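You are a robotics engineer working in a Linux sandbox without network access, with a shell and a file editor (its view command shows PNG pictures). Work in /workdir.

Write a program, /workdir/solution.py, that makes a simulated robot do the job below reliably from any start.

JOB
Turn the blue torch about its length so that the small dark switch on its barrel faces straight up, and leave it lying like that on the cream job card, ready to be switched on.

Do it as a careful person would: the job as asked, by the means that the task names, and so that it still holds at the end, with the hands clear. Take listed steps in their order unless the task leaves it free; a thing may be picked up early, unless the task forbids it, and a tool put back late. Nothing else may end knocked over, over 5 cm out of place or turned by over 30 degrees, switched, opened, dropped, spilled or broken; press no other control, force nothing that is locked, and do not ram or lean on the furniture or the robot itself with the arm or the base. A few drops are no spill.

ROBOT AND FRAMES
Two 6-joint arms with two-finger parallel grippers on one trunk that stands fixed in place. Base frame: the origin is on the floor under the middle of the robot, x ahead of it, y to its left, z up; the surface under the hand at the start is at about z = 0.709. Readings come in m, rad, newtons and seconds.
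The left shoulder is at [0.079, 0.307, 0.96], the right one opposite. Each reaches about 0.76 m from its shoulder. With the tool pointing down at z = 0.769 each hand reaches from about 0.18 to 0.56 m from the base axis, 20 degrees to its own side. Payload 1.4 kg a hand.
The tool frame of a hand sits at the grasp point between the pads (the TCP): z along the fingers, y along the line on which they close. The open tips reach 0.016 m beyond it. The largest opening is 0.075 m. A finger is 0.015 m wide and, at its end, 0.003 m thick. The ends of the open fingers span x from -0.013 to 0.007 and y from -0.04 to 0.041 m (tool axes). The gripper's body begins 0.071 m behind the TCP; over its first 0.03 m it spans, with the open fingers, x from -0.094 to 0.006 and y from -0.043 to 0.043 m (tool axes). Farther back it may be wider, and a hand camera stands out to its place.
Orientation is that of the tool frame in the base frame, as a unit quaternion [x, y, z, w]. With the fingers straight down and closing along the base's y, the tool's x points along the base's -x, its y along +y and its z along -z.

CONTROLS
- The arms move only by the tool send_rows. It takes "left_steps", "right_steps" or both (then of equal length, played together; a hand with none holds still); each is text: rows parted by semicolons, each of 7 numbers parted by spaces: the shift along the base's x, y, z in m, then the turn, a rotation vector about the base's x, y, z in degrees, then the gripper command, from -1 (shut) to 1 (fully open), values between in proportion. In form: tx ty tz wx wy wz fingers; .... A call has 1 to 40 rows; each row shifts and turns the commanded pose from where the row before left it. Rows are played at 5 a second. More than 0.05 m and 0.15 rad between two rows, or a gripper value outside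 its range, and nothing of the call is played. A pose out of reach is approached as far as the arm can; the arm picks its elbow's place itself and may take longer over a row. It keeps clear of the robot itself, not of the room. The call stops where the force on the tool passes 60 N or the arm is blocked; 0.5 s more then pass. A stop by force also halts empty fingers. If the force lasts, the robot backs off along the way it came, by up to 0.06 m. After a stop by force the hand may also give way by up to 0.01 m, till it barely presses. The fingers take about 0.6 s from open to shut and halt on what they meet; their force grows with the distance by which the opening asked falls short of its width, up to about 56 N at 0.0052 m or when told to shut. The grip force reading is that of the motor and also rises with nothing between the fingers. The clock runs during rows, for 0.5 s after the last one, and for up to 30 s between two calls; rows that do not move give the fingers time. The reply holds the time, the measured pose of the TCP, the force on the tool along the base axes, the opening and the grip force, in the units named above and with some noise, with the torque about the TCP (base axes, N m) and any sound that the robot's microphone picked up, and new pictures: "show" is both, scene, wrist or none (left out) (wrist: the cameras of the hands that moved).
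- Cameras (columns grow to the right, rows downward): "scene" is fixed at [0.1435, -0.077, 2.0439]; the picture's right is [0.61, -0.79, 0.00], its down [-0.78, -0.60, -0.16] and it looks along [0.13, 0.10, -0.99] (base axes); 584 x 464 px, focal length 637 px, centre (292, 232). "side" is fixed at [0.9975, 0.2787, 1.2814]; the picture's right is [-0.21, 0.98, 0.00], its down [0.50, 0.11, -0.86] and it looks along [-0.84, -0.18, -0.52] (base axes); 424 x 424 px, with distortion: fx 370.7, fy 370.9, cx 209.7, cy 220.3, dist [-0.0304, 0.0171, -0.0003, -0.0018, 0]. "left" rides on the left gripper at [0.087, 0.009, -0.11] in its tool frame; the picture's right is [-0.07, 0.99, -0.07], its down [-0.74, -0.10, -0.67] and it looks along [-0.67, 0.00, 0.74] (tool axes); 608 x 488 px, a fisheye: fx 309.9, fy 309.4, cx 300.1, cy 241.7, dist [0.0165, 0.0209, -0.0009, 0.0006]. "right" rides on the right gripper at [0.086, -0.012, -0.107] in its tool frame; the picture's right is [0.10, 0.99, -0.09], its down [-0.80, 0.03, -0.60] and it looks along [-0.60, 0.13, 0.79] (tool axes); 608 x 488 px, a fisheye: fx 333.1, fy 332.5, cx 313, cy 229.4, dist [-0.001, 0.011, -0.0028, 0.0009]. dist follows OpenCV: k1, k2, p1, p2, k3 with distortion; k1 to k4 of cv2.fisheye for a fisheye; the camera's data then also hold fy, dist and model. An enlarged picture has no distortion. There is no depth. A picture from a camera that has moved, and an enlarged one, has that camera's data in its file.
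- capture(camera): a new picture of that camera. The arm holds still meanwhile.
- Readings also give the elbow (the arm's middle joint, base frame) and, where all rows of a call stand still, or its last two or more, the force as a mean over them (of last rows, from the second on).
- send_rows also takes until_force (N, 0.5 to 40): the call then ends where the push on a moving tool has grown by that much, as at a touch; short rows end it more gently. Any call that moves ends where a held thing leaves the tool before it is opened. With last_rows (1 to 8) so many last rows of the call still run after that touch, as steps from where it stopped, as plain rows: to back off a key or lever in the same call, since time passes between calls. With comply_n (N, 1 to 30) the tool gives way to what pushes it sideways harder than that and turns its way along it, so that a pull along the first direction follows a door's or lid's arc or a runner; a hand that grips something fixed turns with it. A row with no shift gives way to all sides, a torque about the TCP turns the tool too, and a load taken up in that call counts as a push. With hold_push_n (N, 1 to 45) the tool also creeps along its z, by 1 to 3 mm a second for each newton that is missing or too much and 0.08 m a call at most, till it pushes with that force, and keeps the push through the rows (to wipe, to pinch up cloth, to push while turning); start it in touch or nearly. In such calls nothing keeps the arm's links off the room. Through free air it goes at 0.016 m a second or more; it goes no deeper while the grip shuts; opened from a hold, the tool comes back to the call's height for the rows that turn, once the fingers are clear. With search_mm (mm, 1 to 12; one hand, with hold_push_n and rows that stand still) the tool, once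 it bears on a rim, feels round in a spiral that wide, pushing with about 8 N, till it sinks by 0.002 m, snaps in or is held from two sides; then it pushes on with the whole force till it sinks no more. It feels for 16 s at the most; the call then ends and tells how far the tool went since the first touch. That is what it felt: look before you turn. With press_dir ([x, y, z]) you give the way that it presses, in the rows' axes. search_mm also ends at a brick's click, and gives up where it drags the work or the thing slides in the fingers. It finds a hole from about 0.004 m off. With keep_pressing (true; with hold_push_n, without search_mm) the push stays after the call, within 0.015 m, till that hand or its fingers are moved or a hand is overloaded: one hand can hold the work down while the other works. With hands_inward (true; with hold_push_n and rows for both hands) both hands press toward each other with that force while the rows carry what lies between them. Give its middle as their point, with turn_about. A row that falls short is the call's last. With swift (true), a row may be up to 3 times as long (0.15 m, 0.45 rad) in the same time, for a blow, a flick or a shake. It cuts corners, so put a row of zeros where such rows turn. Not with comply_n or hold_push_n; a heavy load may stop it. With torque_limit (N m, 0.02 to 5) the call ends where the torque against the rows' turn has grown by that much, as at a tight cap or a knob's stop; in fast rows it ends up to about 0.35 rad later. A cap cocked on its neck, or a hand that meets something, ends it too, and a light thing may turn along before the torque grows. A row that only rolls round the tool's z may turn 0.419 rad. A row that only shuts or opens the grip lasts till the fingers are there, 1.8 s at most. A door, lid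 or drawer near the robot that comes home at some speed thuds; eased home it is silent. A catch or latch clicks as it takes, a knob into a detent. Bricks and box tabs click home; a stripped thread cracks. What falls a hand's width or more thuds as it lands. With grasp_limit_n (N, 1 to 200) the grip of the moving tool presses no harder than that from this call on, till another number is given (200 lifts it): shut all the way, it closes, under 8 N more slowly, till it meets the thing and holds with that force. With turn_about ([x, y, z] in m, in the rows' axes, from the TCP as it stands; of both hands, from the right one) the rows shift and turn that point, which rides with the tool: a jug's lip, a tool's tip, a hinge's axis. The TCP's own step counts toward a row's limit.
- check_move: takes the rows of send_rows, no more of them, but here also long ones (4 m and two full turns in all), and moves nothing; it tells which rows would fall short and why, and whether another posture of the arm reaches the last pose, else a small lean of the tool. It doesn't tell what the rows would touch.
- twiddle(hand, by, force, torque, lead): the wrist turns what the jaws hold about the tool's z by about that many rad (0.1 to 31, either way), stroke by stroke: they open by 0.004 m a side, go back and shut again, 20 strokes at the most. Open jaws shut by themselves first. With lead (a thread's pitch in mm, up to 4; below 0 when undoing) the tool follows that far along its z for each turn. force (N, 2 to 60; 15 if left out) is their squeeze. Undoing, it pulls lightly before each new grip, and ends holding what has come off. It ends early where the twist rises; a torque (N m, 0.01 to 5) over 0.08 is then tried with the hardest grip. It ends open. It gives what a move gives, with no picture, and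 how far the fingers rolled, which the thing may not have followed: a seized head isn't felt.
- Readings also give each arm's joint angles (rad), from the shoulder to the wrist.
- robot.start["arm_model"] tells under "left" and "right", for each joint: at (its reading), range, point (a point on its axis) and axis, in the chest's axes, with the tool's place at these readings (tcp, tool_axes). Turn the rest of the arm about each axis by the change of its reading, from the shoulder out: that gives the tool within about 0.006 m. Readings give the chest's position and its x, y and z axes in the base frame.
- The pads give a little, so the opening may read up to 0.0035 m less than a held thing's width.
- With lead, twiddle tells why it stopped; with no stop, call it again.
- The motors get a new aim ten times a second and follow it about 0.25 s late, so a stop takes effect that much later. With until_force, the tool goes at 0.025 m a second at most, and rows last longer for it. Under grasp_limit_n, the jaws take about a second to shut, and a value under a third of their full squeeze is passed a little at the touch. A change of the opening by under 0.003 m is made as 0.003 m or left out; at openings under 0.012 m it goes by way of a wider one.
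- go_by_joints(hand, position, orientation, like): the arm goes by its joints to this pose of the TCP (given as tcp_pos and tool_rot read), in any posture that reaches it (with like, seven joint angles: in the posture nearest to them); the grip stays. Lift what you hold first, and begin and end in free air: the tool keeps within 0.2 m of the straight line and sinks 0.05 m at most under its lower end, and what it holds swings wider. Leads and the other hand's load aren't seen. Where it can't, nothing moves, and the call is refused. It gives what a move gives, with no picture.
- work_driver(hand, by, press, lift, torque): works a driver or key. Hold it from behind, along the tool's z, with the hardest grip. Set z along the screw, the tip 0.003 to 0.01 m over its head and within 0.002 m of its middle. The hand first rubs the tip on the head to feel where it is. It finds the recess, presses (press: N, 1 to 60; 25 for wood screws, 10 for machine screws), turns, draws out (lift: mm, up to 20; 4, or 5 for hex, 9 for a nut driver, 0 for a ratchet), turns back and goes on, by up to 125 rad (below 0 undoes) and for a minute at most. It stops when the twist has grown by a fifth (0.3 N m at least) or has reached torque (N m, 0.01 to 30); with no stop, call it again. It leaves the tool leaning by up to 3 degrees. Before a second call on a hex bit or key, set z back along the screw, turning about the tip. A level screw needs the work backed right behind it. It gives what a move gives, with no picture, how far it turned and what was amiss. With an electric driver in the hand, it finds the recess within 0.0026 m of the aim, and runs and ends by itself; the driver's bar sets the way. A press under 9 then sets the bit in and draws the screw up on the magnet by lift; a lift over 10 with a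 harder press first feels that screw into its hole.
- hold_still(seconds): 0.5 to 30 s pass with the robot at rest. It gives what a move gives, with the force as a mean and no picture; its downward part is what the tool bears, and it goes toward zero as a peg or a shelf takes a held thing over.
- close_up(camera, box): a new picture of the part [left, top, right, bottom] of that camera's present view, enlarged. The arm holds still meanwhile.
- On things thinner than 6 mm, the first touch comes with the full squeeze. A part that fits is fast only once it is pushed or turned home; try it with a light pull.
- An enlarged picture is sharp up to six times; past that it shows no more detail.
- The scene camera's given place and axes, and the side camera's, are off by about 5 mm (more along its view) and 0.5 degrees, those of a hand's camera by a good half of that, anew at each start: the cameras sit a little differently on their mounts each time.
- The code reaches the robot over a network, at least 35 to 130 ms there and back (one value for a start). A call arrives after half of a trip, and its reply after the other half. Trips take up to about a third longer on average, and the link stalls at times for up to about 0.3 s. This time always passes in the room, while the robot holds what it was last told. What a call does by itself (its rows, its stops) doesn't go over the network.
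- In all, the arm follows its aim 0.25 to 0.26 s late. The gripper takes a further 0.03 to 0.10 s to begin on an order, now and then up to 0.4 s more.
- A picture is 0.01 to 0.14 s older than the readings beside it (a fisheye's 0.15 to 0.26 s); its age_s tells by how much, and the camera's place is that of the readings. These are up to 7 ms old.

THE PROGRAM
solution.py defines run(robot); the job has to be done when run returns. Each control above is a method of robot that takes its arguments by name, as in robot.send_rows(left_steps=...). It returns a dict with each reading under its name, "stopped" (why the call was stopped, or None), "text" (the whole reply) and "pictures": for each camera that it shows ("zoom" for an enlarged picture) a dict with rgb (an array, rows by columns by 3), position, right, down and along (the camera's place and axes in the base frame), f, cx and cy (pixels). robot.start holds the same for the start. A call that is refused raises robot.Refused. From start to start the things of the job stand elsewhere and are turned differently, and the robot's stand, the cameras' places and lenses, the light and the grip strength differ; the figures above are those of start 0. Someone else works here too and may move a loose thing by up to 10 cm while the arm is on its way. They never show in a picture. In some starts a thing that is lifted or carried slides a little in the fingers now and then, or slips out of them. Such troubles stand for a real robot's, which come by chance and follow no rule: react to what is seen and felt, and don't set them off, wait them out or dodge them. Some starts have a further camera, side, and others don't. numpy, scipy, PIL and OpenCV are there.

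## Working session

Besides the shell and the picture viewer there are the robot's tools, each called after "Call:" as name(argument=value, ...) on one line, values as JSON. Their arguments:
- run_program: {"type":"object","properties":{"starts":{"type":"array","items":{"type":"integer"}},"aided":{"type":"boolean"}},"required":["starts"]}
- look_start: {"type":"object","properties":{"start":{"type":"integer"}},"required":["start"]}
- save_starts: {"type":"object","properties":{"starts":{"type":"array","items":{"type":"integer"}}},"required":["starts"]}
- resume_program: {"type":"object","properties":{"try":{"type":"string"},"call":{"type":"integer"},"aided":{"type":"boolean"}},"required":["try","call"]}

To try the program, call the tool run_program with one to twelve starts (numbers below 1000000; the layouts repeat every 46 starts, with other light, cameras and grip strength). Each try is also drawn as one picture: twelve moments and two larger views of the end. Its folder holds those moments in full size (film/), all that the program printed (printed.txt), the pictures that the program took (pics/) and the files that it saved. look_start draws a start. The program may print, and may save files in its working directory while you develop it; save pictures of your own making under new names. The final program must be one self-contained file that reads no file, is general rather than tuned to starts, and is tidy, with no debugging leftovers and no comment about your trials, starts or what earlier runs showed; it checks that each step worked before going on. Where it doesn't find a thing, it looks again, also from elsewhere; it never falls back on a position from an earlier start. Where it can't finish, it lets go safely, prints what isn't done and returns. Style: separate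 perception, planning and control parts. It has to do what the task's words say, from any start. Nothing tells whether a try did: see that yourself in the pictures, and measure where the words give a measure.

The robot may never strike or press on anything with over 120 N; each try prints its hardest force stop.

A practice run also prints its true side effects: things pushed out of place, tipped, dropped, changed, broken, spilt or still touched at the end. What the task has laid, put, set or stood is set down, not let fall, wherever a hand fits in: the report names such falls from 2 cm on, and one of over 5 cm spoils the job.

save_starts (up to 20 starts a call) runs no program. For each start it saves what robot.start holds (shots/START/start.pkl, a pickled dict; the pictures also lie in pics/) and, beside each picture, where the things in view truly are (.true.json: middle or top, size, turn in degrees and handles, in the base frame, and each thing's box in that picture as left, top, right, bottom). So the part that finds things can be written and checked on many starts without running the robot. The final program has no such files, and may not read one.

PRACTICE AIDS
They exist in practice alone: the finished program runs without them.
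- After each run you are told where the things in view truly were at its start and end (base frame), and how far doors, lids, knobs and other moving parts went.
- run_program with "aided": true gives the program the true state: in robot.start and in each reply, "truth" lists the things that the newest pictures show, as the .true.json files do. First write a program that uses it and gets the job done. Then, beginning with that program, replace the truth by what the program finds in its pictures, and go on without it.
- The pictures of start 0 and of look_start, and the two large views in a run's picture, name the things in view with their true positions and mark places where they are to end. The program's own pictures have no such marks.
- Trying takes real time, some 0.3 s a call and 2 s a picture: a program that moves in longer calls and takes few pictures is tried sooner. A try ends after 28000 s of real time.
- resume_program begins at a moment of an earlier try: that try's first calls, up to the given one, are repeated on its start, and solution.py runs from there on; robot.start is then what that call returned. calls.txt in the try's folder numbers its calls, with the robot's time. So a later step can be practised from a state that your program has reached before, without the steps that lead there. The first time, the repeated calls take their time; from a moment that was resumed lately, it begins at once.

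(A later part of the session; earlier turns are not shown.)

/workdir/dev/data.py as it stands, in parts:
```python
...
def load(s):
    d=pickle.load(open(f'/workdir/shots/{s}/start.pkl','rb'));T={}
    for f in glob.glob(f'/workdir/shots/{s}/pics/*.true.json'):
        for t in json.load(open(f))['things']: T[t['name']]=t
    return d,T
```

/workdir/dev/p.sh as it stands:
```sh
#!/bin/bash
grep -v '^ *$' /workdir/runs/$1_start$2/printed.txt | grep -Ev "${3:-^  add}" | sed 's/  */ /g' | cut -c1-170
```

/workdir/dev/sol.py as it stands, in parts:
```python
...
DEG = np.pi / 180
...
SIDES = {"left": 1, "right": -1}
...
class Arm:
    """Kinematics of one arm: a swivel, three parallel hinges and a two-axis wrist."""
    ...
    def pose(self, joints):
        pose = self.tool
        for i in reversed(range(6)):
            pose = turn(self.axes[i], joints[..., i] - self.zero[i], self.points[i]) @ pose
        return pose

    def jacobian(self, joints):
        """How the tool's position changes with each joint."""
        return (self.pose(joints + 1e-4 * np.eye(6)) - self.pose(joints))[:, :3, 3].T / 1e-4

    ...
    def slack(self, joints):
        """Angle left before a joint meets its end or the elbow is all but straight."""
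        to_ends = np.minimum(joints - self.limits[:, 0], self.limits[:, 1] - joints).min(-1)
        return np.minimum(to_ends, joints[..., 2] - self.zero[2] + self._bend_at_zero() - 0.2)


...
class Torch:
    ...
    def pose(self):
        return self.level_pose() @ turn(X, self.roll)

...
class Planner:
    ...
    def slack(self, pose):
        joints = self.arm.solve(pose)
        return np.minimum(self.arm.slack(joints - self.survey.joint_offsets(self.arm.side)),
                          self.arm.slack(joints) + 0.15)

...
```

View /workdir/runs/015_start30/film.png

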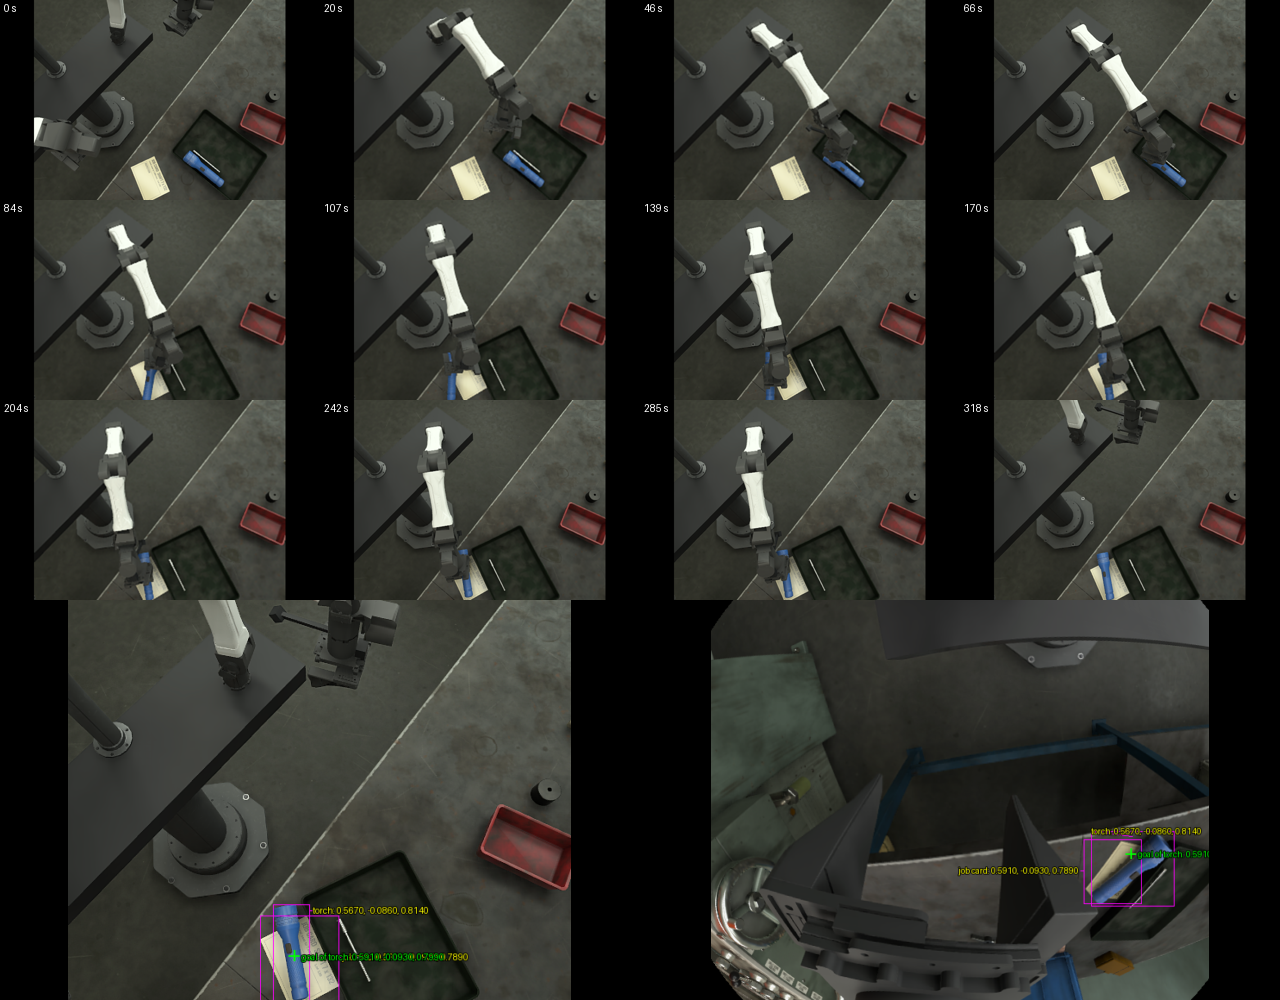

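```bash
cd /workdir; dev/p.sh 015 14 '^  add| card (True|False)|settle'; dev/p.sh 015 20 '^  add| card (True|False)|settle| torch '; dev/p.sh 015 26 '^  add| card (True|False)|settle| torch '; cd dev; cat > t_k.py <<'E'
import pickle,glob
from sol import *
A=[];B=[]
for f in glob.glob('../runs/015_*/log.pkl'):
    L=pickle.load(open(f,'rb'));arms={h:Arm(L['start'],h) for h in SIDES}
    for m in L['moves']:
        if m['by'][0]!='_follow':continue
        a=arms[m['side']];q=m['q1'];P=a.pose(q);Q=a.pose(q+1e-4*np.eye(6))
        J=np.vstack([a.jacobian(q),Rotation.from_matrix(Q[:,:3,:3]@P[:3,:3].T).as_rotvec().T/1e-4])
        A.append(-np.linalg.inv(J.T)[:3]*(m['aims'][-1]-q));B.append(m['F'])
    if '30' in f:
        for m in L['moves'][-7:]:print(m['by'][1],np.round(m['aims'][0],2),np.round(m['q1'],2))
A=np.vstack(A);B=np.concatenate(B);k=np.linalg.lstsq(A,B)[0];print(k.round(1),np.std(B),np.std(B-A@k))
E
python3 t_k.py
```

```text
[7] v3 side torch [0.722 0.105 0.805] yaw -2.0 pitch 3.0 roll 20.2 | err [-5.1 -2.6 -7.7] 0.0 tilt 0 
survey bench 0.7827 L 0.1881 [0.1592 0.1127] | err card [-5.7 -3.8 -4.3] size [1.2 0.7] L 0.985
[37] v3 side torch [0.737 0.104 0.803] yaw -2.1 pitch 2.9 roll 20.3 | err [ 9.7 -4.4 -10.4] -0.1 tilt 0 
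survey bench 0.7791 L 0.1875 [0.1584 0.1125] | err card [ 9. -4.7 -7.9] size [0.4 0.5] L 0.982
 left [ 0.9 0.7 1.9 -7.7 0. 1.5] [ 2.5 -0.7 -4.4] [0.1 0.4 0.2]
grasp left pitch 50 lean 18 flip False at 0.17 cost 15.6 open False
[41] v10 left torch [0.728 0.099 0.805] yaw -1.7 pitch 3.2 roll 20.3 | err [ 0.9 -8.7 -8.3] 0.3 tilt 0 unseen sc 0.97
[44] v11 left torch [0.727 0.1 0.805] yaw -1.6 pitch 3.0 roll 20.3 | err [-0.3 -8.2 -7.8] 0.4 tilt 0 unseen sc 0.95
 creep [ 0.7 -0.3 -0.4] F [0.2, -1.3, 1.0] w 0.0530 [0.787, 0.838]
 shut 0.254 L F [4.6, -3.4, 2.2] w 0.0477
[69] v12 left torch [0.727 0.101 0.839] yaw -3.3 pitch 3.8 roll 19.9 | err [ 1.4 -8.4 -6.8] -0.3 tilt 2 unseen sc 0.92
 hold [-2.4 -1.2 3.5] aside 1.8 turn [-0.1 0.8 0.9]
[76] v14 left torch [ 0.597 -0.083 0.844] yaw -81.7 pitch 4.0 roll 18.2 | err [ 8.4 -4.8 -12.4] -0.7 tilt 3 unseen sc 1.00
 hold [-0.1 0.5 0. ] aside 1.2 turn [-0. 0. 0.]
 creep [ 5.9 -4.7 27.4] F [-0.5, 1.3, 1.9] w 0.0477 [0.787, 0.841]
[90] v15 left torch [ 0.604 -0.095 0.798] yaw -82.2 pitch 3.3 roll 18.0 | err [ 14. -1.3 -15.4] -0.2 tilt 0 unseen sc 0.97
grasp left pitch 50 lean 18 flip False at 0.46 cost 2.0 open True
[93] v16 left torch [ 0.598 -0.099 0.8 ] yaw -82.5 pitch 3.2 roll 18.7 | err [ 7.6 -4.8 -12.5] -0.5 tilt 0 sc 1.00
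[97] v17 left torch [ 0.595 -0.099 0.802] yaw -82.4 pitch 3.1 roll 18.7 | err [ 5.1 -5. -10.7] -0.4 tilt 0 unseen sc 0.92
 creep [ 1.4 -0.7 -0.2] F [-3.1, 1.3, 0.4] w 0.0467 [0.788, 0.838]
 shut 0.172 L F [-7.8, 4.6, -0.4] w 0.0323
[122] v18 left torch [ 0.594 -0.093 0.809] yaw -81.1 pitch 4.0 roll 17.7 | err [ 4.5 -2.8 -8. ] -0.1 tilt 2 unseen sc 1.00
 hold [ 3.2 -1.4 -0.1] aside 1.2 turn [ 0. -0.1 -0.7]
[124] v21 left torch [ 0.592 -0.084 0.815] yaw -80.7 pitch 3.9 roll 17.4 | err [ 6.8 -2.6 -8.6] -0.7 tilt 2 unseen sc 1.00
 hold [ 0.2 0.2 -0.2] aside 1.0 turn [ 0. -0. -0.]
 creep [ 4. -2.5 31. ] F [-3.6, 2.0, 1.8] w 0.0323 [0.787, 0.84]
[138] v24 left torch [ 0.601 -0.089 0.8 ] yaw -80.5 pitch 3.2 roll 18.8 | err [ 9.3 -4.6 -13.1] -0.5 tilt 0 sc 0.61
[146] v25 scene torch [ 0.601 -0.087 0.801] yaw -80.4 pitch 1.4 roll 20.0 | err [ 9.3 -3.3 -11.9] -0.4 tilt 0 sc 0.61
The torch lies on the card with its switch up.
clock 145.6 cpu 9 views 26 moves 76
survey bench 0.7989 L 0.1657 [0.1594 0.1132] | err card [-0.2 -1.1 -5.1] size [0.4 0.2] L 0.980
survey bench 0.8031 L 0.1684 [0.1589 0.1133] | err card [11.7 -2.8 -0.9] size [-0.1 0.3] L 0.996
 left [-0.4 -0.4 0.8 -3.9 -3.3 -8.3] [-1.2 -0.9 0.2] [-0.1 -0.1 0. ]
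grasp left pitch 50 lean -18 flip False at 0.17 cost 14.8 open False
 creep [0.3 0.9 1.5] F [2.1, 1.2, 1.3] w 0.0470 [0.807, 0.853]
 shut 0.251 L F [2.4, -0.4, 2.9] w 0.0422
 hold [-0. 0. -0.] aside 1.4 turn [-0. -0. 0.]
 hold [-0. 0. -0.] aside 1.4 turn [-0. -0. 0.]
 hold [ 0. -0. 0.] aside 1.4 turn [-0. 0. -0.]
 creep [ 6.7 -4.2 30.3] F [-0.2, 1.0, 3.2] w 0.0420 [0.8, 0.857]
grasp left pitch 46 lean 0 flip False at 0.46 cost 0.7 open True
clock 126.1 cpu 10 views 24 moves 56
survey bench 0.7616 L 0.1615 [0.1532 0.109 ] | err card [ 0.4 -4. -5.4] size [1.2 1. ] L 0.997
survey bench 0.7614 L 0.1619 [0.154 0.1096] | err card [-0.9 -2.2 -5.6] size [2. 1.6] L 0.999
 right [-0.5 0.5 0.8 -0.3 -0.3 -1.4] [ 0.6 -0.8 -0.1] [ 0.3 -0. -0. ]
grasp right pitch 22 lean 0 flip False at 0.46 cost 60.3 open False
 creep [-1.1 -1. -2.3] F [-3.4, -2.5, 0.6] w 0.0325 [0.756, 0.821]
 shut 0.174 L F [-0.9, -0.8, 1.6] w 0.0281
 hold [ 0.5 -0.6 -0.2] aside 0.6 turn [-0. -0.4 0.1]
 hold [-0.5 0. -0.7] aside 0.9 turn [ 0. -0.1 0.1]
 creep [ 0.5 -0.2 29.1] F [-3.8, -2.4, 7.4] w 0.0281 [0.753, 0.817]
grasp right pitch 42 lean -18 flip False at 0.46 cost 48.9 open True
 creep [-0.3 -0.3 -1.2] F [0.1, -0.3, 1.1] w 0.0421 [0.753, 0.817]
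 shut 0.169 L F [-3.1, -1.3, 0.0] w 0.0273
 hold [2.4 7. 9.4] aside 0.6 turn [-0.1 -8.6 6.8]
 hold [-0.1 1.3 -5.8] aside 5.1 turn [0.1 4.9 1.5]
 creep [ 6.3 3.4 38.2] F [-5.3, -2.9, 12.2] w 0.0273 [0.757, 0.817]
grasp right pitch 38 lean -18 flip False at 0.62 cost 36.8 open True
grasp right pitch 34 lean -18 flip False at 0.46 cost 12.8 open True
 creep [ 0.1 -0.4 1.7] F [-1.5, -0.9, 0.2] w 0.0421 [0.757, 0.817]
 shut 0.169 L F [-2.5, -1.0, 1.4] w 0.0273
 hold [ 0.8 -0.7 0.2] aside 0.6 turn [ 0. 0.4 -0.7]
 hold [ 0. 0. -0.] aside 0.6 turn [-0. 0. 0.]
 creep [ 3.1 1.9 30.5] F [-3.6, -0.8, 5.5] w 0.0273 [0.758, 0.82]
grasp right pitch 46 lean -18 flip False at 0.46 cost 1.5 open True
 creep [-0.1 -0.7 0.2] F [-0.3, 1.2, 0.1] w 0.0421 [0.758, 0.819]
 shut 0.169 L F [1.7, 2.3, 0.8] w 0.0273
 hold [ 0. -0. 0.] aside 0.4 turn [ 0. -0. -0.]
 hold [ 0. 0. -0.] aside 0.4 turn [ 0. -0. 0.]
 creep [ 7. 4. 31.1] F [-1.7, -0.1, 6.6] w 0.0273 [0.766, 0.814]
clock 222.9 cpu 17 views 40 moves 121
unclasp [ 0.73  1.13  0.97  0.37  1.83 -0.17] [ 0.74  1.1   0.95  0.36  1.84 -0.18]
glide [ 0.74  1.09  0.94  0.37  1.84 -0.17] [ 0.78  0.92  1.11  0.4   1.86 -0.14]
withdraw [ 0.79  0.94  0.96  0.52  1.87 -0.14] [ 0.77  0.92  1.11  0.39  1.86 -0.14]
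travel [ 0.78  0.93  0.96  0.53  1.87 -0.14] [-0.45 -0.08  1.92  1.3   1.57 -0.05]
travel [-0.4  -0.08  1.82  1.4   1.57  0.  ] [-0.45 -0.08  1.92  1.3   1.57 -0.05]
travel [-0.38 -0.05  1.8   1.38  1.56  0.  ] [ 0.42 -0.23  1.85  1.    1.56 -0.01]
travel [ 0.42 -0.16  1.71  1.09  1.58  0.  ] [-0.45 -0.08  1.92  1.31  1.57 -0.04]
[ 30.2  24.7   5.9 -15.6 -20.8 -21.4] 3.3367771559064865 2.730336939792554
```

```bash
cd /workdir/dev; cat > t_lag.py <<'E'
import pickle,sys
from sol import *
f=lambda v,k=1:' '.join('%4d'%round(x*k) for x in v)
L=pickle.load(open(f'../runs/{sys.argv[1]}/log.pkl','rb'));arms={h:Arm(L['start'],h) for h in SIDES}
for i,m in enumerate(L['moves']):
    if eval(sys.argv[2]):
        a=arms[m['side']];A=a.pose(m['aims'][-1]);P=a.pose(m['q1'])
        print(i,m['by'][1][:7].ljust(7),m['by'][2][:6].ljust(6),len(m['aims']),'pos',f(P[:3,3],1e3),'| lag',f(A[:3,3]-P[:3,3],1e3),'|',f((m['aims'][-1]-m['q1'])/DEG,10),'| F',f(m['F']),'sl %.2f'%a.slack(m['aims'][-1]), 'reset' if i and L['moves'][i-1]['side']==m['side'] and abs(m['aim0']-L['moves'][i-1]['aims'][-1]).max()>1e-4 else '')
E
python3 t_lag.py 015_start30 "m['by'][1] in ('travel','unclasp','withdraw') or i>165"
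```

```text
0 travel  park   9 pos  254  383 1000 | lag   -3   -3    1 |    2   -9    5    4   -2    3 | F    2    2    2 sl 0.13 
1 travel  park   13 pos  253 -383 1000 | lag   -1    1    1 |   -1   -7    4   -1   -2    1 | F    3   -1    1 sl 0.14 
2 travel  calibr 17 pos  420   35  954 | lag   -2   -3    4 |    3   -6    3   -4   -5    2 | F    3   -1    0 sl 1.07 
3 travel  calibr 15 pos  490   -3  966 | lag   -1   -1   -3 |    3    7   -4    4    5    0 | F   -1    3    0 sl 0.60 
4 travel  calibr 17 pos  579  122  948 | lag    0    0    8 |   -1   -7   -2    1   -5   -3 | F    4   -1    1 sl 0.78 
5 travel  calibr 15 pos  466  -39  934 | lag   -1   -2    6 |    4   -7    3   -8    6    0 | F    3   -4    0 sl 0.84 
6 travel  calibr 21 pos  430  -82  910 | lag   -2    0   -8 |    2    9    1    0    2    2 | F    0    2    1 sl 0.88 
7 travel  calibr 19 pos  461    1  956 | lag    1    2   -1 |   -4    2    1    0   -6    2 | F    2   -2    1 sl 0.12 
8 travel  hover_ 16 pos  652  106  902 | lag    1    3  -10 |   -3   12   -5    3    1   -2 | F   -2    0    2 sl 0.48 
43 unclasp place  2 pos  549  -26  828 | lag  -31   25  -63 |   -1   49   15   51   30   -8 | F   -2    1   11 sl 0.52 
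45 withdra place  2 pos  535   16  850 | lag    3    3    3 |   -3    0   -7    6    2   -4 | F    0    1    0 sl 0.34 
46 travel  park   24 pos  253  380 1001 | lag   -3    2    0 |   -6   -2    2    2    2   -1 | F    2    1    1 sl 0.13 
47 travel  hover_ 26 pos  519  -87  887 | lag   -3   -3   -8 |    3   14  -12   10   -4   -1 | F    0    1    2 sl 0.60 
48 travel  hover_ 11 pos  534 -112  893 | lag   -1    1  -14 |    0   15   -3    1    1    3 | F    1    0    2 sl 0.49 
78 unclasp place  2 pos  578 -100  824 | lag    1    3  -11 |   -2   12   -3   -1    2    0 | F    0    1   -1 sl 0.60 
80 withdra place  2 pos  554 -103  892 | lag   -3   -2    7 |    4   -8   -2    8    5    4 | F    0    0    1 sl 0.68 
81 travel  hover_ 12 pos  582  -72  889 | lag   -2    3  -10 |   -3    3   11   -4   -3    3 | F  -12    6   -2 sl 0.46 
109 unclasp place  2 pos  576 -100  823 | lag    3    4  -12 |   -3   14   -2   -8    4   -1 | F    0    0    0 sl 0.61 
111 withdra place  2 pos  553 -103  887 | lag   -1    0   11 |    1  -13    2    4    2    3 | F    4   -3    0 sl 0.68 
112 travel  hover_ 12 pos  559  -56  895 | lag    0    4  -10 |   -4    9    2    1   -3    2 | F    0   -1    1 sl 0.36 
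139 unclasp place  2 pos  551  -80  824 | lag    5    3   -6 |   -4    8    3  -16    5   -3 | F    0    0    0 sl 0.59 
141 withdra place  2 pos  533  -80  897 | lag    0   -1   10 |    1   -8   -3    3    1    2 | F    1   -1   -2 sl 0.58 
142 travel  hover_ 9 pos  556  -56  895 | lag   -3    2   -9 |   -2    0   17   -8   -4    5 | F    0   -2    0 sl 0.43 
166 glide   creep  3 pos  555  -81  818 | lag   -2    6  -13 |   -2    7   10   -4    5    0 | F   -8    7    3 sl 0.51 
167 glide   creep  3 pos  556  -81  818 | lag   -7    9  -23 |   -3   14   11    7   -4    0 | F    5   -4    4 sl 0.52 
168 unclasp place  2 pos  557  -82  820 | lag   -7   10  -25 |   -4   16   10    8   -6    2 | F    0    0    0 sl 0.52 
169 glide   withdr 8 pos  523  -79  863 | lag    4   -9   31 |    6   10  -86   71    9    4 | F    6   -4   -1 sl 0.52 reset
170 withdra do     2 pos  524  -78  863 | lag    3  -10   31 |    7   10  -87   73   10    5 | F    0    0    0 sl 0.52 
171 travel  park   27 pos  245  392  976 | lag    6  -11   25 |   28    2  -58   56    0   32 | F    4    1    1 sl 0.13 
172 travel  look_a 3 pos  245  392  976 | lag    6  -11   25 |   28    2  -58   56    0   32 | F    3    0    1 sl 0.13 
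173 travel  look_a 15 pos  323  182 1036 | lag    7   -7   25 |   12   31  -81   47   11    8 | F    4   -1    3 sl 0.45 
174 travel  park   14 pos  245  391  977 | lag    5  -10   24 |   26    2  -56   54   -1   25 | F    3    2    0 sl 0.13 
```

```bash
cd /workdir; dev/p.sh 015 20 '^  add|settle' | tail -22; dev/p.sh 015 26 '^  add| card (True|False)|settle' | sed -n '1,4p;15,24p'; cat dev/viz.py
```

```text
grasp left pitch 50 lean -18 flip False at 0.17 cost 14.8 open False
[51] v14 left torch [0.739 0.039 0.824] yaw -5.9 pitch 3.9 roll 22.0 | err [16. -3.8 -6. ] 0.1 tilt 0 unseen sc 0.94
[56] v15 left torch [0.736 0.044 0.829] yaw -5.4 pitch 3.2 roll 22.0 | err [13.4 0.8 -0.6] 0.6 tilt 0 unseen sc 0.96
 creep [0.3 0.9 1.5] F [2.1, 1.2, 1.3] w 0.0470 [0.807, 0.853]
 shut 0.251 L F [2.4, -0.4, 2.9] w 0.0422
 v16 left card True [ 0.641 -0.051 0.803] -87.7 | err [54.6 -7.9 -0.9]
 hold [-0. 0. -0.] aside 1.4 turn [-0. -0. 0.]
 v17 left card False [ 0.641 -0.051 0.803] -87.7 | err [54.6 -7.9 -0.9]
 v18 scene card True [ 0.598 -0.046 0.803] -178.6 | err [11.7 -2.8 -0.9]
 hold [-0. 0. -0.] aside 1.4 turn [-0. -0. 0.]
 v19 left card True [ 0.599 -0.053 0.803] -178.7 | err [13.4 -9.6 -0.9]
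 hold [ 0. -0. 0.] aside 1.4 turn [-0. 0. -0.]
 creep [ 6.7 -4.2 30.3] F [-0.2, 1.0, 3.2] w 0.0420 [0.8, 0.857]
 v20 left card True [ 0.599 -0.053 0.803] -178.7 | err [ 6.4 -6.6 -0.9]
[108] v20 left torch [ 0.6 -0.05 0.821] yaw -33.6 pitch 3.5 roll 18.0 | err [13.9 -5.6 -4.8] 0.4 tilt 0 unseen sc 0.96
grasp left pitch 46 lean 0 flip False at 0.46 cost 0.7 open True
[112] v21 left torch [ 0.599 -0.05 0.822] yaw -33.5 pitch 3.3 roll 19.6 | err [12.7 -6. -3.8] 0.5 tilt 0 sc 0.69
Trying again: the torch is not under the fingers.
[126] v23 scene torch [ 0.597 -0.042 0.806] yaw -33.5 pitch 2.8 roll 21.0 | err [ 11.3 1.6 -20.5] 0.5 tilt 0 sc 0.44
 v23 scene card True [ 0.605 -0.049 0.803] -178.7 | err [12. -3.2 -0.9]
The torch lies on the card with its switch up.
clock 126.1 cpu 10 views 24 moves 56
[6] v3 side torch [0.413 0.081 0.786] yaw -4.5 pitch 2.8 roll -162.0 | err [ 1.3 -5.4 -2.9] -3.5 tilt 108 unseen 
survey bench 0.7616 L 0.1615 [0.1532 0.109 ] | err card [ 0.4 -4. -5.4] size [1.2 1. ] L 0.997
[34] v3 side torch [0.411 0.083 0.785] yaw -4.7 pitch 3.1 roll -162.0 | err [-1. -2.5 -4.4] -3.7 tilt 108 unseen 
survey bench 0.7614 L 0.1619 [0.154 0.1096] | err card [-0.9 -2.2 -5.6] size [2. 1.6] L 0.999
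 creep [ 0.5 -0.2 29.1] F [-3.8, -2.4, 7.4] w 0.0281 [0.753, 0.817]
[74] v16 right torch [ 0.491 -0.069 0.78 ] yaw -24.1 pitch 3.0 roll -162.0 | err [-3.1 -4.3 -4.8] -3.1 tilt 108 unseen sc 1.00
grasp right pitch 42 lean -18 flip False at 0.46 cost 48.9 open True
[78] v17 right torch [ 0.49 -0.07 0.78] yaw -24.1 pitch 3.1 roll -162.0 | err [-3.5 -4.7 -5.3] -3.1 tilt 108 unseen sc 0.64
[84] v18 right torch [ 0.491 -0.072 0.782] yaw -24.5 pitch 3.4 roll -162.0 | err [-3. -6.6 -3.3] -3.5 tilt 108 unseen sc 1.00
 creep [-0.3 -0.3 -1.2] F [0.1, -0.3, 1.1] w 0.0421 [0.753, 0.817]
 shut 0.169 L F [-3.1, -1.3, 0.0] w 0.0273
[105] v19 right torch [ 0.489 -0.067 0.806] yaw -20.6 pitch -6.8 roll -162.2 | err [-4.2 -0.6 10. ] 0.4 tilt 108 unseen sc 0.55
 hold [2.4 7. 9.4] aside 0.6 turn [-0.1 -8.6 6.8]
[111] v21 right torch [ 0.494 -0.059 0.802] yaw -16.0 pitch 2.4 roll -125.5 | err [-4.2 -3.5 5.9] -2.0 tilt 71 unseen sc 0.65
from sol import *
def wire(im,v,t,o,k,col=(255,255,0)):
    a=np.linspace(0,2*np.pi,40)
    for s,r in PROFILE[[2,3,5,9]]:
        P=apply(t.pose(),np.c_[0*a+s-.5,r*np.sin(a),r*np.cos(a)]*t.length)
        cv2.polylines(im,[np.int32((v.project(P)-o+.5)*k)],True,col,1)
def tile(rgb,v,centre,rad=.12,t=None,corners=None,label='',size=300,edges=True):
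    c=v.project(np.array(centre));h=rad/v.pixel_size(np.array(centre));o=c-h;k=size/2/h
    im=cv2.warpAffine(rgb,np.array([[k,0,(.5-o[0])*k],[0,k,(.5-o[1])*k]]),(size,size),flags=cv2.INTER_CUBIC)
    if edges:
        for b in blue_blobs(v):
            for p in v.project(apply(v.pose,outline_rays(v,b))): cv2.circle(im,tuple(np.int32((p-o+.5)*k)),1,(255,0,0),-1)
    if t: wire(im,v,t,o,k)
    if corners is not None: cv2.polylines(im,[np.int32((v.project(corners)-o+.5)*k)],True,(0,255,0),1)
    cv2.putText(im,label,(3,14),0,.45,(0,255,0),1);return im
def save(T,cols=6,f='c.png'):
    while len(T)%cols: T.append(0*T[0])
    cv2.imwrite(f,np.vstack([np.hstack(T[i:i+cols]) for i in range(0,len(T),cols)])[...,::-1])
```

```bash
cd /workdir; ls; wc -l src/*.py; cat src/p0_geometry.py; cat src/p3_control.py
```

```text
dev
pics
runs
shots
solution.py
src
start0
  127 src/p0_geometry.py
  542 src/p1_perception.py
  233 src/p2_planning.py
  128 src/p3_control.py
  298 src/p4_job.py
 1328 total
"""Lay the blue torch on the cream job card with its switch on top."""

from collections import Counter
from contextlib import suppress
from dataclasses import dataclass, replace

import cv2
import numpy as np
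from scipy import ndimage
from scipy.optimize import least_squares
from scipy.spatial.transform import Rotation

# ======================================================================
# Geometry. Poses are 4 x 4 matrices; most functions take stacks of them.
# ======================================================================

DEG = np.pi / 180
X, Y, Z = np.eye(3)
SIDES = {"left": 1, "right": -1}
REAL_JOINTS = [0, 1, 3, 4, 5, 6]
FINGERS_DOWN = np.diag([-1.0, 1.0, -1.0, 1.0])
TIP_REACH = 0.016
FULL_OPENING = 0.075


def wrap(angle):
    return (angle + np.pi) % (2 * np.pi) - np.pi


def norm(vectors):
    return np.linalg.norm(vectors, axis=-1)


def unit(vectors):
    return vectors / (norm(vectors)[..., None] + 1e-12)


def angle_about(axis, start, end):
    """Signed angle from start to end, seen along axis."""
    along = (start * end).sum(-1) - (start @ axis) * (end @ axis)
    return np.arctan2(np.cross(start, end) @ axis, along)


def shift(x=0.0, y=0.0, z=0.0):
    offset = np.stack(np.broadcast_arrays(x, y, z), -1)
    pose = np.tile(np.eye(4), offset.shape[:-1] + (1, 1))
    pose[..., :3, 3] = offset
    return pose


def turn(axis, angle, point=(0.0, 0.0, 0.0)):
    x, y, z = axis
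    twist = np.array([[0, -z, y, 0], [z, 0, -x, 0], [-y, x, 0, 0], [0, 0, 0, 0.0]])
    twist[:3, 3] = -twist[:3, :3] @ point
    angle = np.asarray(angle)[..., None, None]
    return np.eye(4) + np.sin(angle) * twist + (1 - np.cos(angle)) * (twist @ twist)


def make_pose(position, rotation):
    pose = np.eye(4)
    pose[:3, :3], pose[:3, 3] = rotation.as_matrix(), position
    return pose


def apply(pose, points):
    return points @ np.swapaxes(pose[..., :3, :3], -1, -2) + pose[..., None, :3, 3]


class Arm:
    """Kinematics of one arm: a swivel, three parallel hinges and a two-axis wrist."""

    def __init__(self, start, side):
        model = start["arm_model"][side]
        chest = np.array(start["chest position"])
        self.side = side
        self.zero = np.array(model["at"])[REAL_JOINTS]
        self.limits = np.array(model["range"])[REAL_JOINTS]
        self.axes = unit(np.array(model["axis"])[REAL_JOINTS])
        self.points = np.array(model["point"])[REAL_JOINTS] + chest
        self.tool = make_pose(model["tcp"] + chest, Rotation.from_matrix(np.transpose(model["tool_axes"])))
        self.wrist = self.points[4] + self.axes[4] * ((self.points[5] - self.points[4]) @ self.axes[4])

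    def pose(self, joints):
        pose = self.tool
        for i in reversed(range(6)):
            pose = turn(self.axes[i], joints[..., i] - self.zero[i], self.points[i]) @ pose
        return pose

    def jacobian(self, joints):
        """How the tool's position changes with each joint."""
        return (self.pose(joints + 1e-4 * np.eye(6)) - self.pose(joints))[:, :3, 3].T / 1e-4

    def _in_plane(self, vectors):
        """Vectors as complex numbers that the hinges turn by a phase."""
        return vectors @ Z + 1j * (vectors @ np.cross(self.axes[1], Z))

    def _bend_at_zero(self):
        upper, fore = self._in_plane(np.diff(self.points[1:4], axis=0))
        return np.angle(fore / upper)

    def solve(self, pose):
        """Elbow-up joint angles for a tool pose; slack() tells whether they are usable."""
        axes, points = self.axes, self.points
        motion = pose @ np.linalg.inv(self.tool)
        wrist = apply(motion, self.wrist[None])[..., 0, :]
        swivel = angle_about(axes[0], self.wrist - points[0], wrist - points[0])
        motion = turn(axes[0], -swivel, points[0]) @ motion
        wrist = apply(motion, self.wrist[None])[..., 0, :]
        last_axis = motion[..., :3, :3] @ axes[5]
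        pitch = np.angle(self._in_plane(last_axis) / self._in_plane(axes[5]))
        upper, fore = self._in_plane(np.diff(points[1:4], axis=0))
        span = self._in_plane(wrist - points[1]) - self._in_plane(self.wrist - points[3]) * np.exp(1j * pitch)
        cosine = (abs(span) ** 2 - abs(upper) ** 2 - abs(fore) ** 2) / (2 * abs(upper * fore))
        elbow = np.arccos(np.clip(cosine, -1, 1)) - self._bend_at_zero()
        shoulder = np.angle(span / (upper + fore * np.exp(1j * elbow)))
        motion = turn(axes[1], -pitch) @ motion
        sway = angle_about(axes[4], axes[5], motion[..., :3, :3] @ axes[5])
        motion = turn(axes[4], -sway) @ motion
        spin = angle_about(axes[5], axes[4], motion[..., :3, :3] @ axes[4])
        return self.zero + np.stack([swivel, shoulder, elbow, pitch - shoulder - elbow, sway, spin], -1)

    def slack(self, joints):
        """Angle left before a joint meets its end or the elbow is all but straight."""
        to_ends = np.minimum(joints - self.limits[:, 0], self.limits[:, 1] - joints).min(-1)
        return np.minimum(to_ends, joints[..., 2] - self.zero[2] + self._bend_at_zero() - 0.2)


# ======================================================================
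# Control
# ======================================================================

GRIP_FORCE = 40
JOINT_FRICTION = np.array([0.1, 0.65, 0.4, 0.2, 0.25, 0.15]) * DEG
FRICTION_ONSET = 0.6 * DEG
TRIM_GAIN = 0.6
MOST_TRIM = 3.5 * DEG
CREEP_STEP = 0.004


class Setback(Exception):
    """A step did not work; the job looks again and retries."""


class Hand:
    """Moves one arm.

    Its soft joints stop short of their aim. So each is aimed ahead in the way it is heading,
    and a trim takes up what the tool still misses its goal by.
    """

    def __init__(self, robot, planner):
        self.robot, self.planner = robot, planner
        self.arm, self.side = planner.arm, planner.arm.side
        self.opening = FULL_OPENING
        self._read(robot.start)
        self._aim_where_it_is()

    @property
    def pose(self):
        return self.planner.pose_at(self.joints)

    @property
    def miss(self):
        return (self.planner.pose_at(self.goal) - self.pose)[:3, 3]

    def _read(self, reply):
        rotation = Rotation.from_quat(reply[f"{self.side}_tool_rot"])
        self.joints = self.arm.solve(make_pose(reply[f"{self.side}_tcp_pos"], rotation))
        self.width = reply[f"{self.side}_grip_width"]

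    def _aim_where_it_is(self):
        self.goal, self.aim = self.joints, self.arm.pose(self.joints)
        self.heading, self.trim = np.zeros(6), np.zeros(6)

    def _rows(self, aims):
        aims = np.array([self.aim, *aims])
        rotations = Rotation.from_matrix(aims[:, :3, :3])
        turns = (rotations[1:] * rotations[:-1].inv()).as_rotvec(degrees=True)
        fingers = np.full(len(turns), 2 * self.opening / FULL_OPENING - 1)
        rows = np.column_stack([np.diff(aims[:, :3, 3], axis=0), turns, fingers])
        return {f"{self.side}_steps": "; ".join(" ".join(f"{value:.6f}" for value in row) for row in rows)}

    def _send(self, aims, **options):
        for first in range(0, len(aims), 40):
            batch = aims[first:first + 40]
            reply = self.robot.send_rows(**self._rows(batch), **options)
            self._read(reply)
            self.aim = batch[-1]
            if reply["stopped"] or "out of reach" in reply["text"]:
                self._aim_where_it_is()
                raise Setback(f"the {self.side} arm stopped: {reply['stopped'] or 'out of reach'}")

    def _follow(self, waypoints, pace, trim):
        """Ease through joint waypoints at about pace rad a row while the trim changes to the given one."""
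        waypoints = np.vstack([self.goal, waypoints])
        distance = np.append(0, np.cumsum(abs(np.diff(waypoints, axis=0)).max(1) + 1e-6))
        aims = [self.aim]
        for share in np.sin(np.linspace(0, np.pi / 2, int(distance[-1] / pace) + 3)[1:]) ** 2:
            joints = np.array([np.interp(share * distance[-1], distance, angles) for angles in waypoints.T])
            self.heading = np.clip(self.heading + (joints - self.goal) / FRICTION_ONSET, -1, 1)
            self.goal = joints
            ahead = JOINT_FRICTION * self.heading + self.trim + share * (trim - self.trim)
            aims.extend(line(aims[-1], self.arm.pose(np.clip(joints + ahead, *self.arm.limits.T)), 0.045))
        self.trim = trim
        self._send([*aims[1:], aims[-1]])

    def can_reach(self, poses):
        reply = self.robot.check_move(**self._rows(self.arm.pose(self.planner.joints_for(np.array(poses)))))
        return f"{self.side} hand would fall short" not in reply

    def travel(self, joints):
        self._follow(self.planner.route(self.goal, joints), 0.085, np.zeros(6))

    def glide(self, *poses):
        poses = np.array(poses)
        if self.planner.slack(poses).min() < -0.05:
            raise Setback(f"the {self.side} arm can't follow its path")
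        trim = self.trim + TRIM_GAIN * np.linalg.pinv(self.arm.jacobian(self.goal)) @ self.miss
        self._follow(self.planner.joints_for(poses), 0.04, np.clip(trim, -MOST_TRIM, MOST_TRIM))

    def settle(self, pose, tolerance):
        """Go to a pose till the miss along each of the tool's axes is within tolerance."""
        for _ in range(6):
            self.glide(pose)
            if (abs(self.miss @ pose[:3, :3]) < tolerance).all():
                return

    def creep(self, pose, direction):
        """Go to a pose along a direction in short steps; gives the distance left where something holds the hand up."""
        def left():
            return (pose - self.pose)[:3, 3] @ direction

        def strain():
            return (self.aim - self.arm.pose(self.joints + JOINT_FRICTION * self.heading))[:3, 3] @ direction

        reach = norm((pose[:3, 3] - self.arm.points[0])[:2])
        asked, strains = left(), [strain()]
        for _ in range(int(asked / CREEP_STEP) + 6):
            asked = max(asked - CREEP_STEP, 0)
            self.glide(shift(*(-asked * direction)) @ pose)
            held_up = left() - asked > 0.002 and strain() - np.median(strains) > 0.004 + 0.03 * reach ** 2
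            if held_up or left() < 0.0015:
                break
            strains.append(strain())
        return left()

    def open_to(self, opening):
        self.opening = min(opening, FULL_OPENING)
        self._send([self.aim] * 2)

    def shut(self):
        self.opening = 0.0
        self._send([self.aim] * 4, grasp_limit_n=GRIP_FORCE)
```

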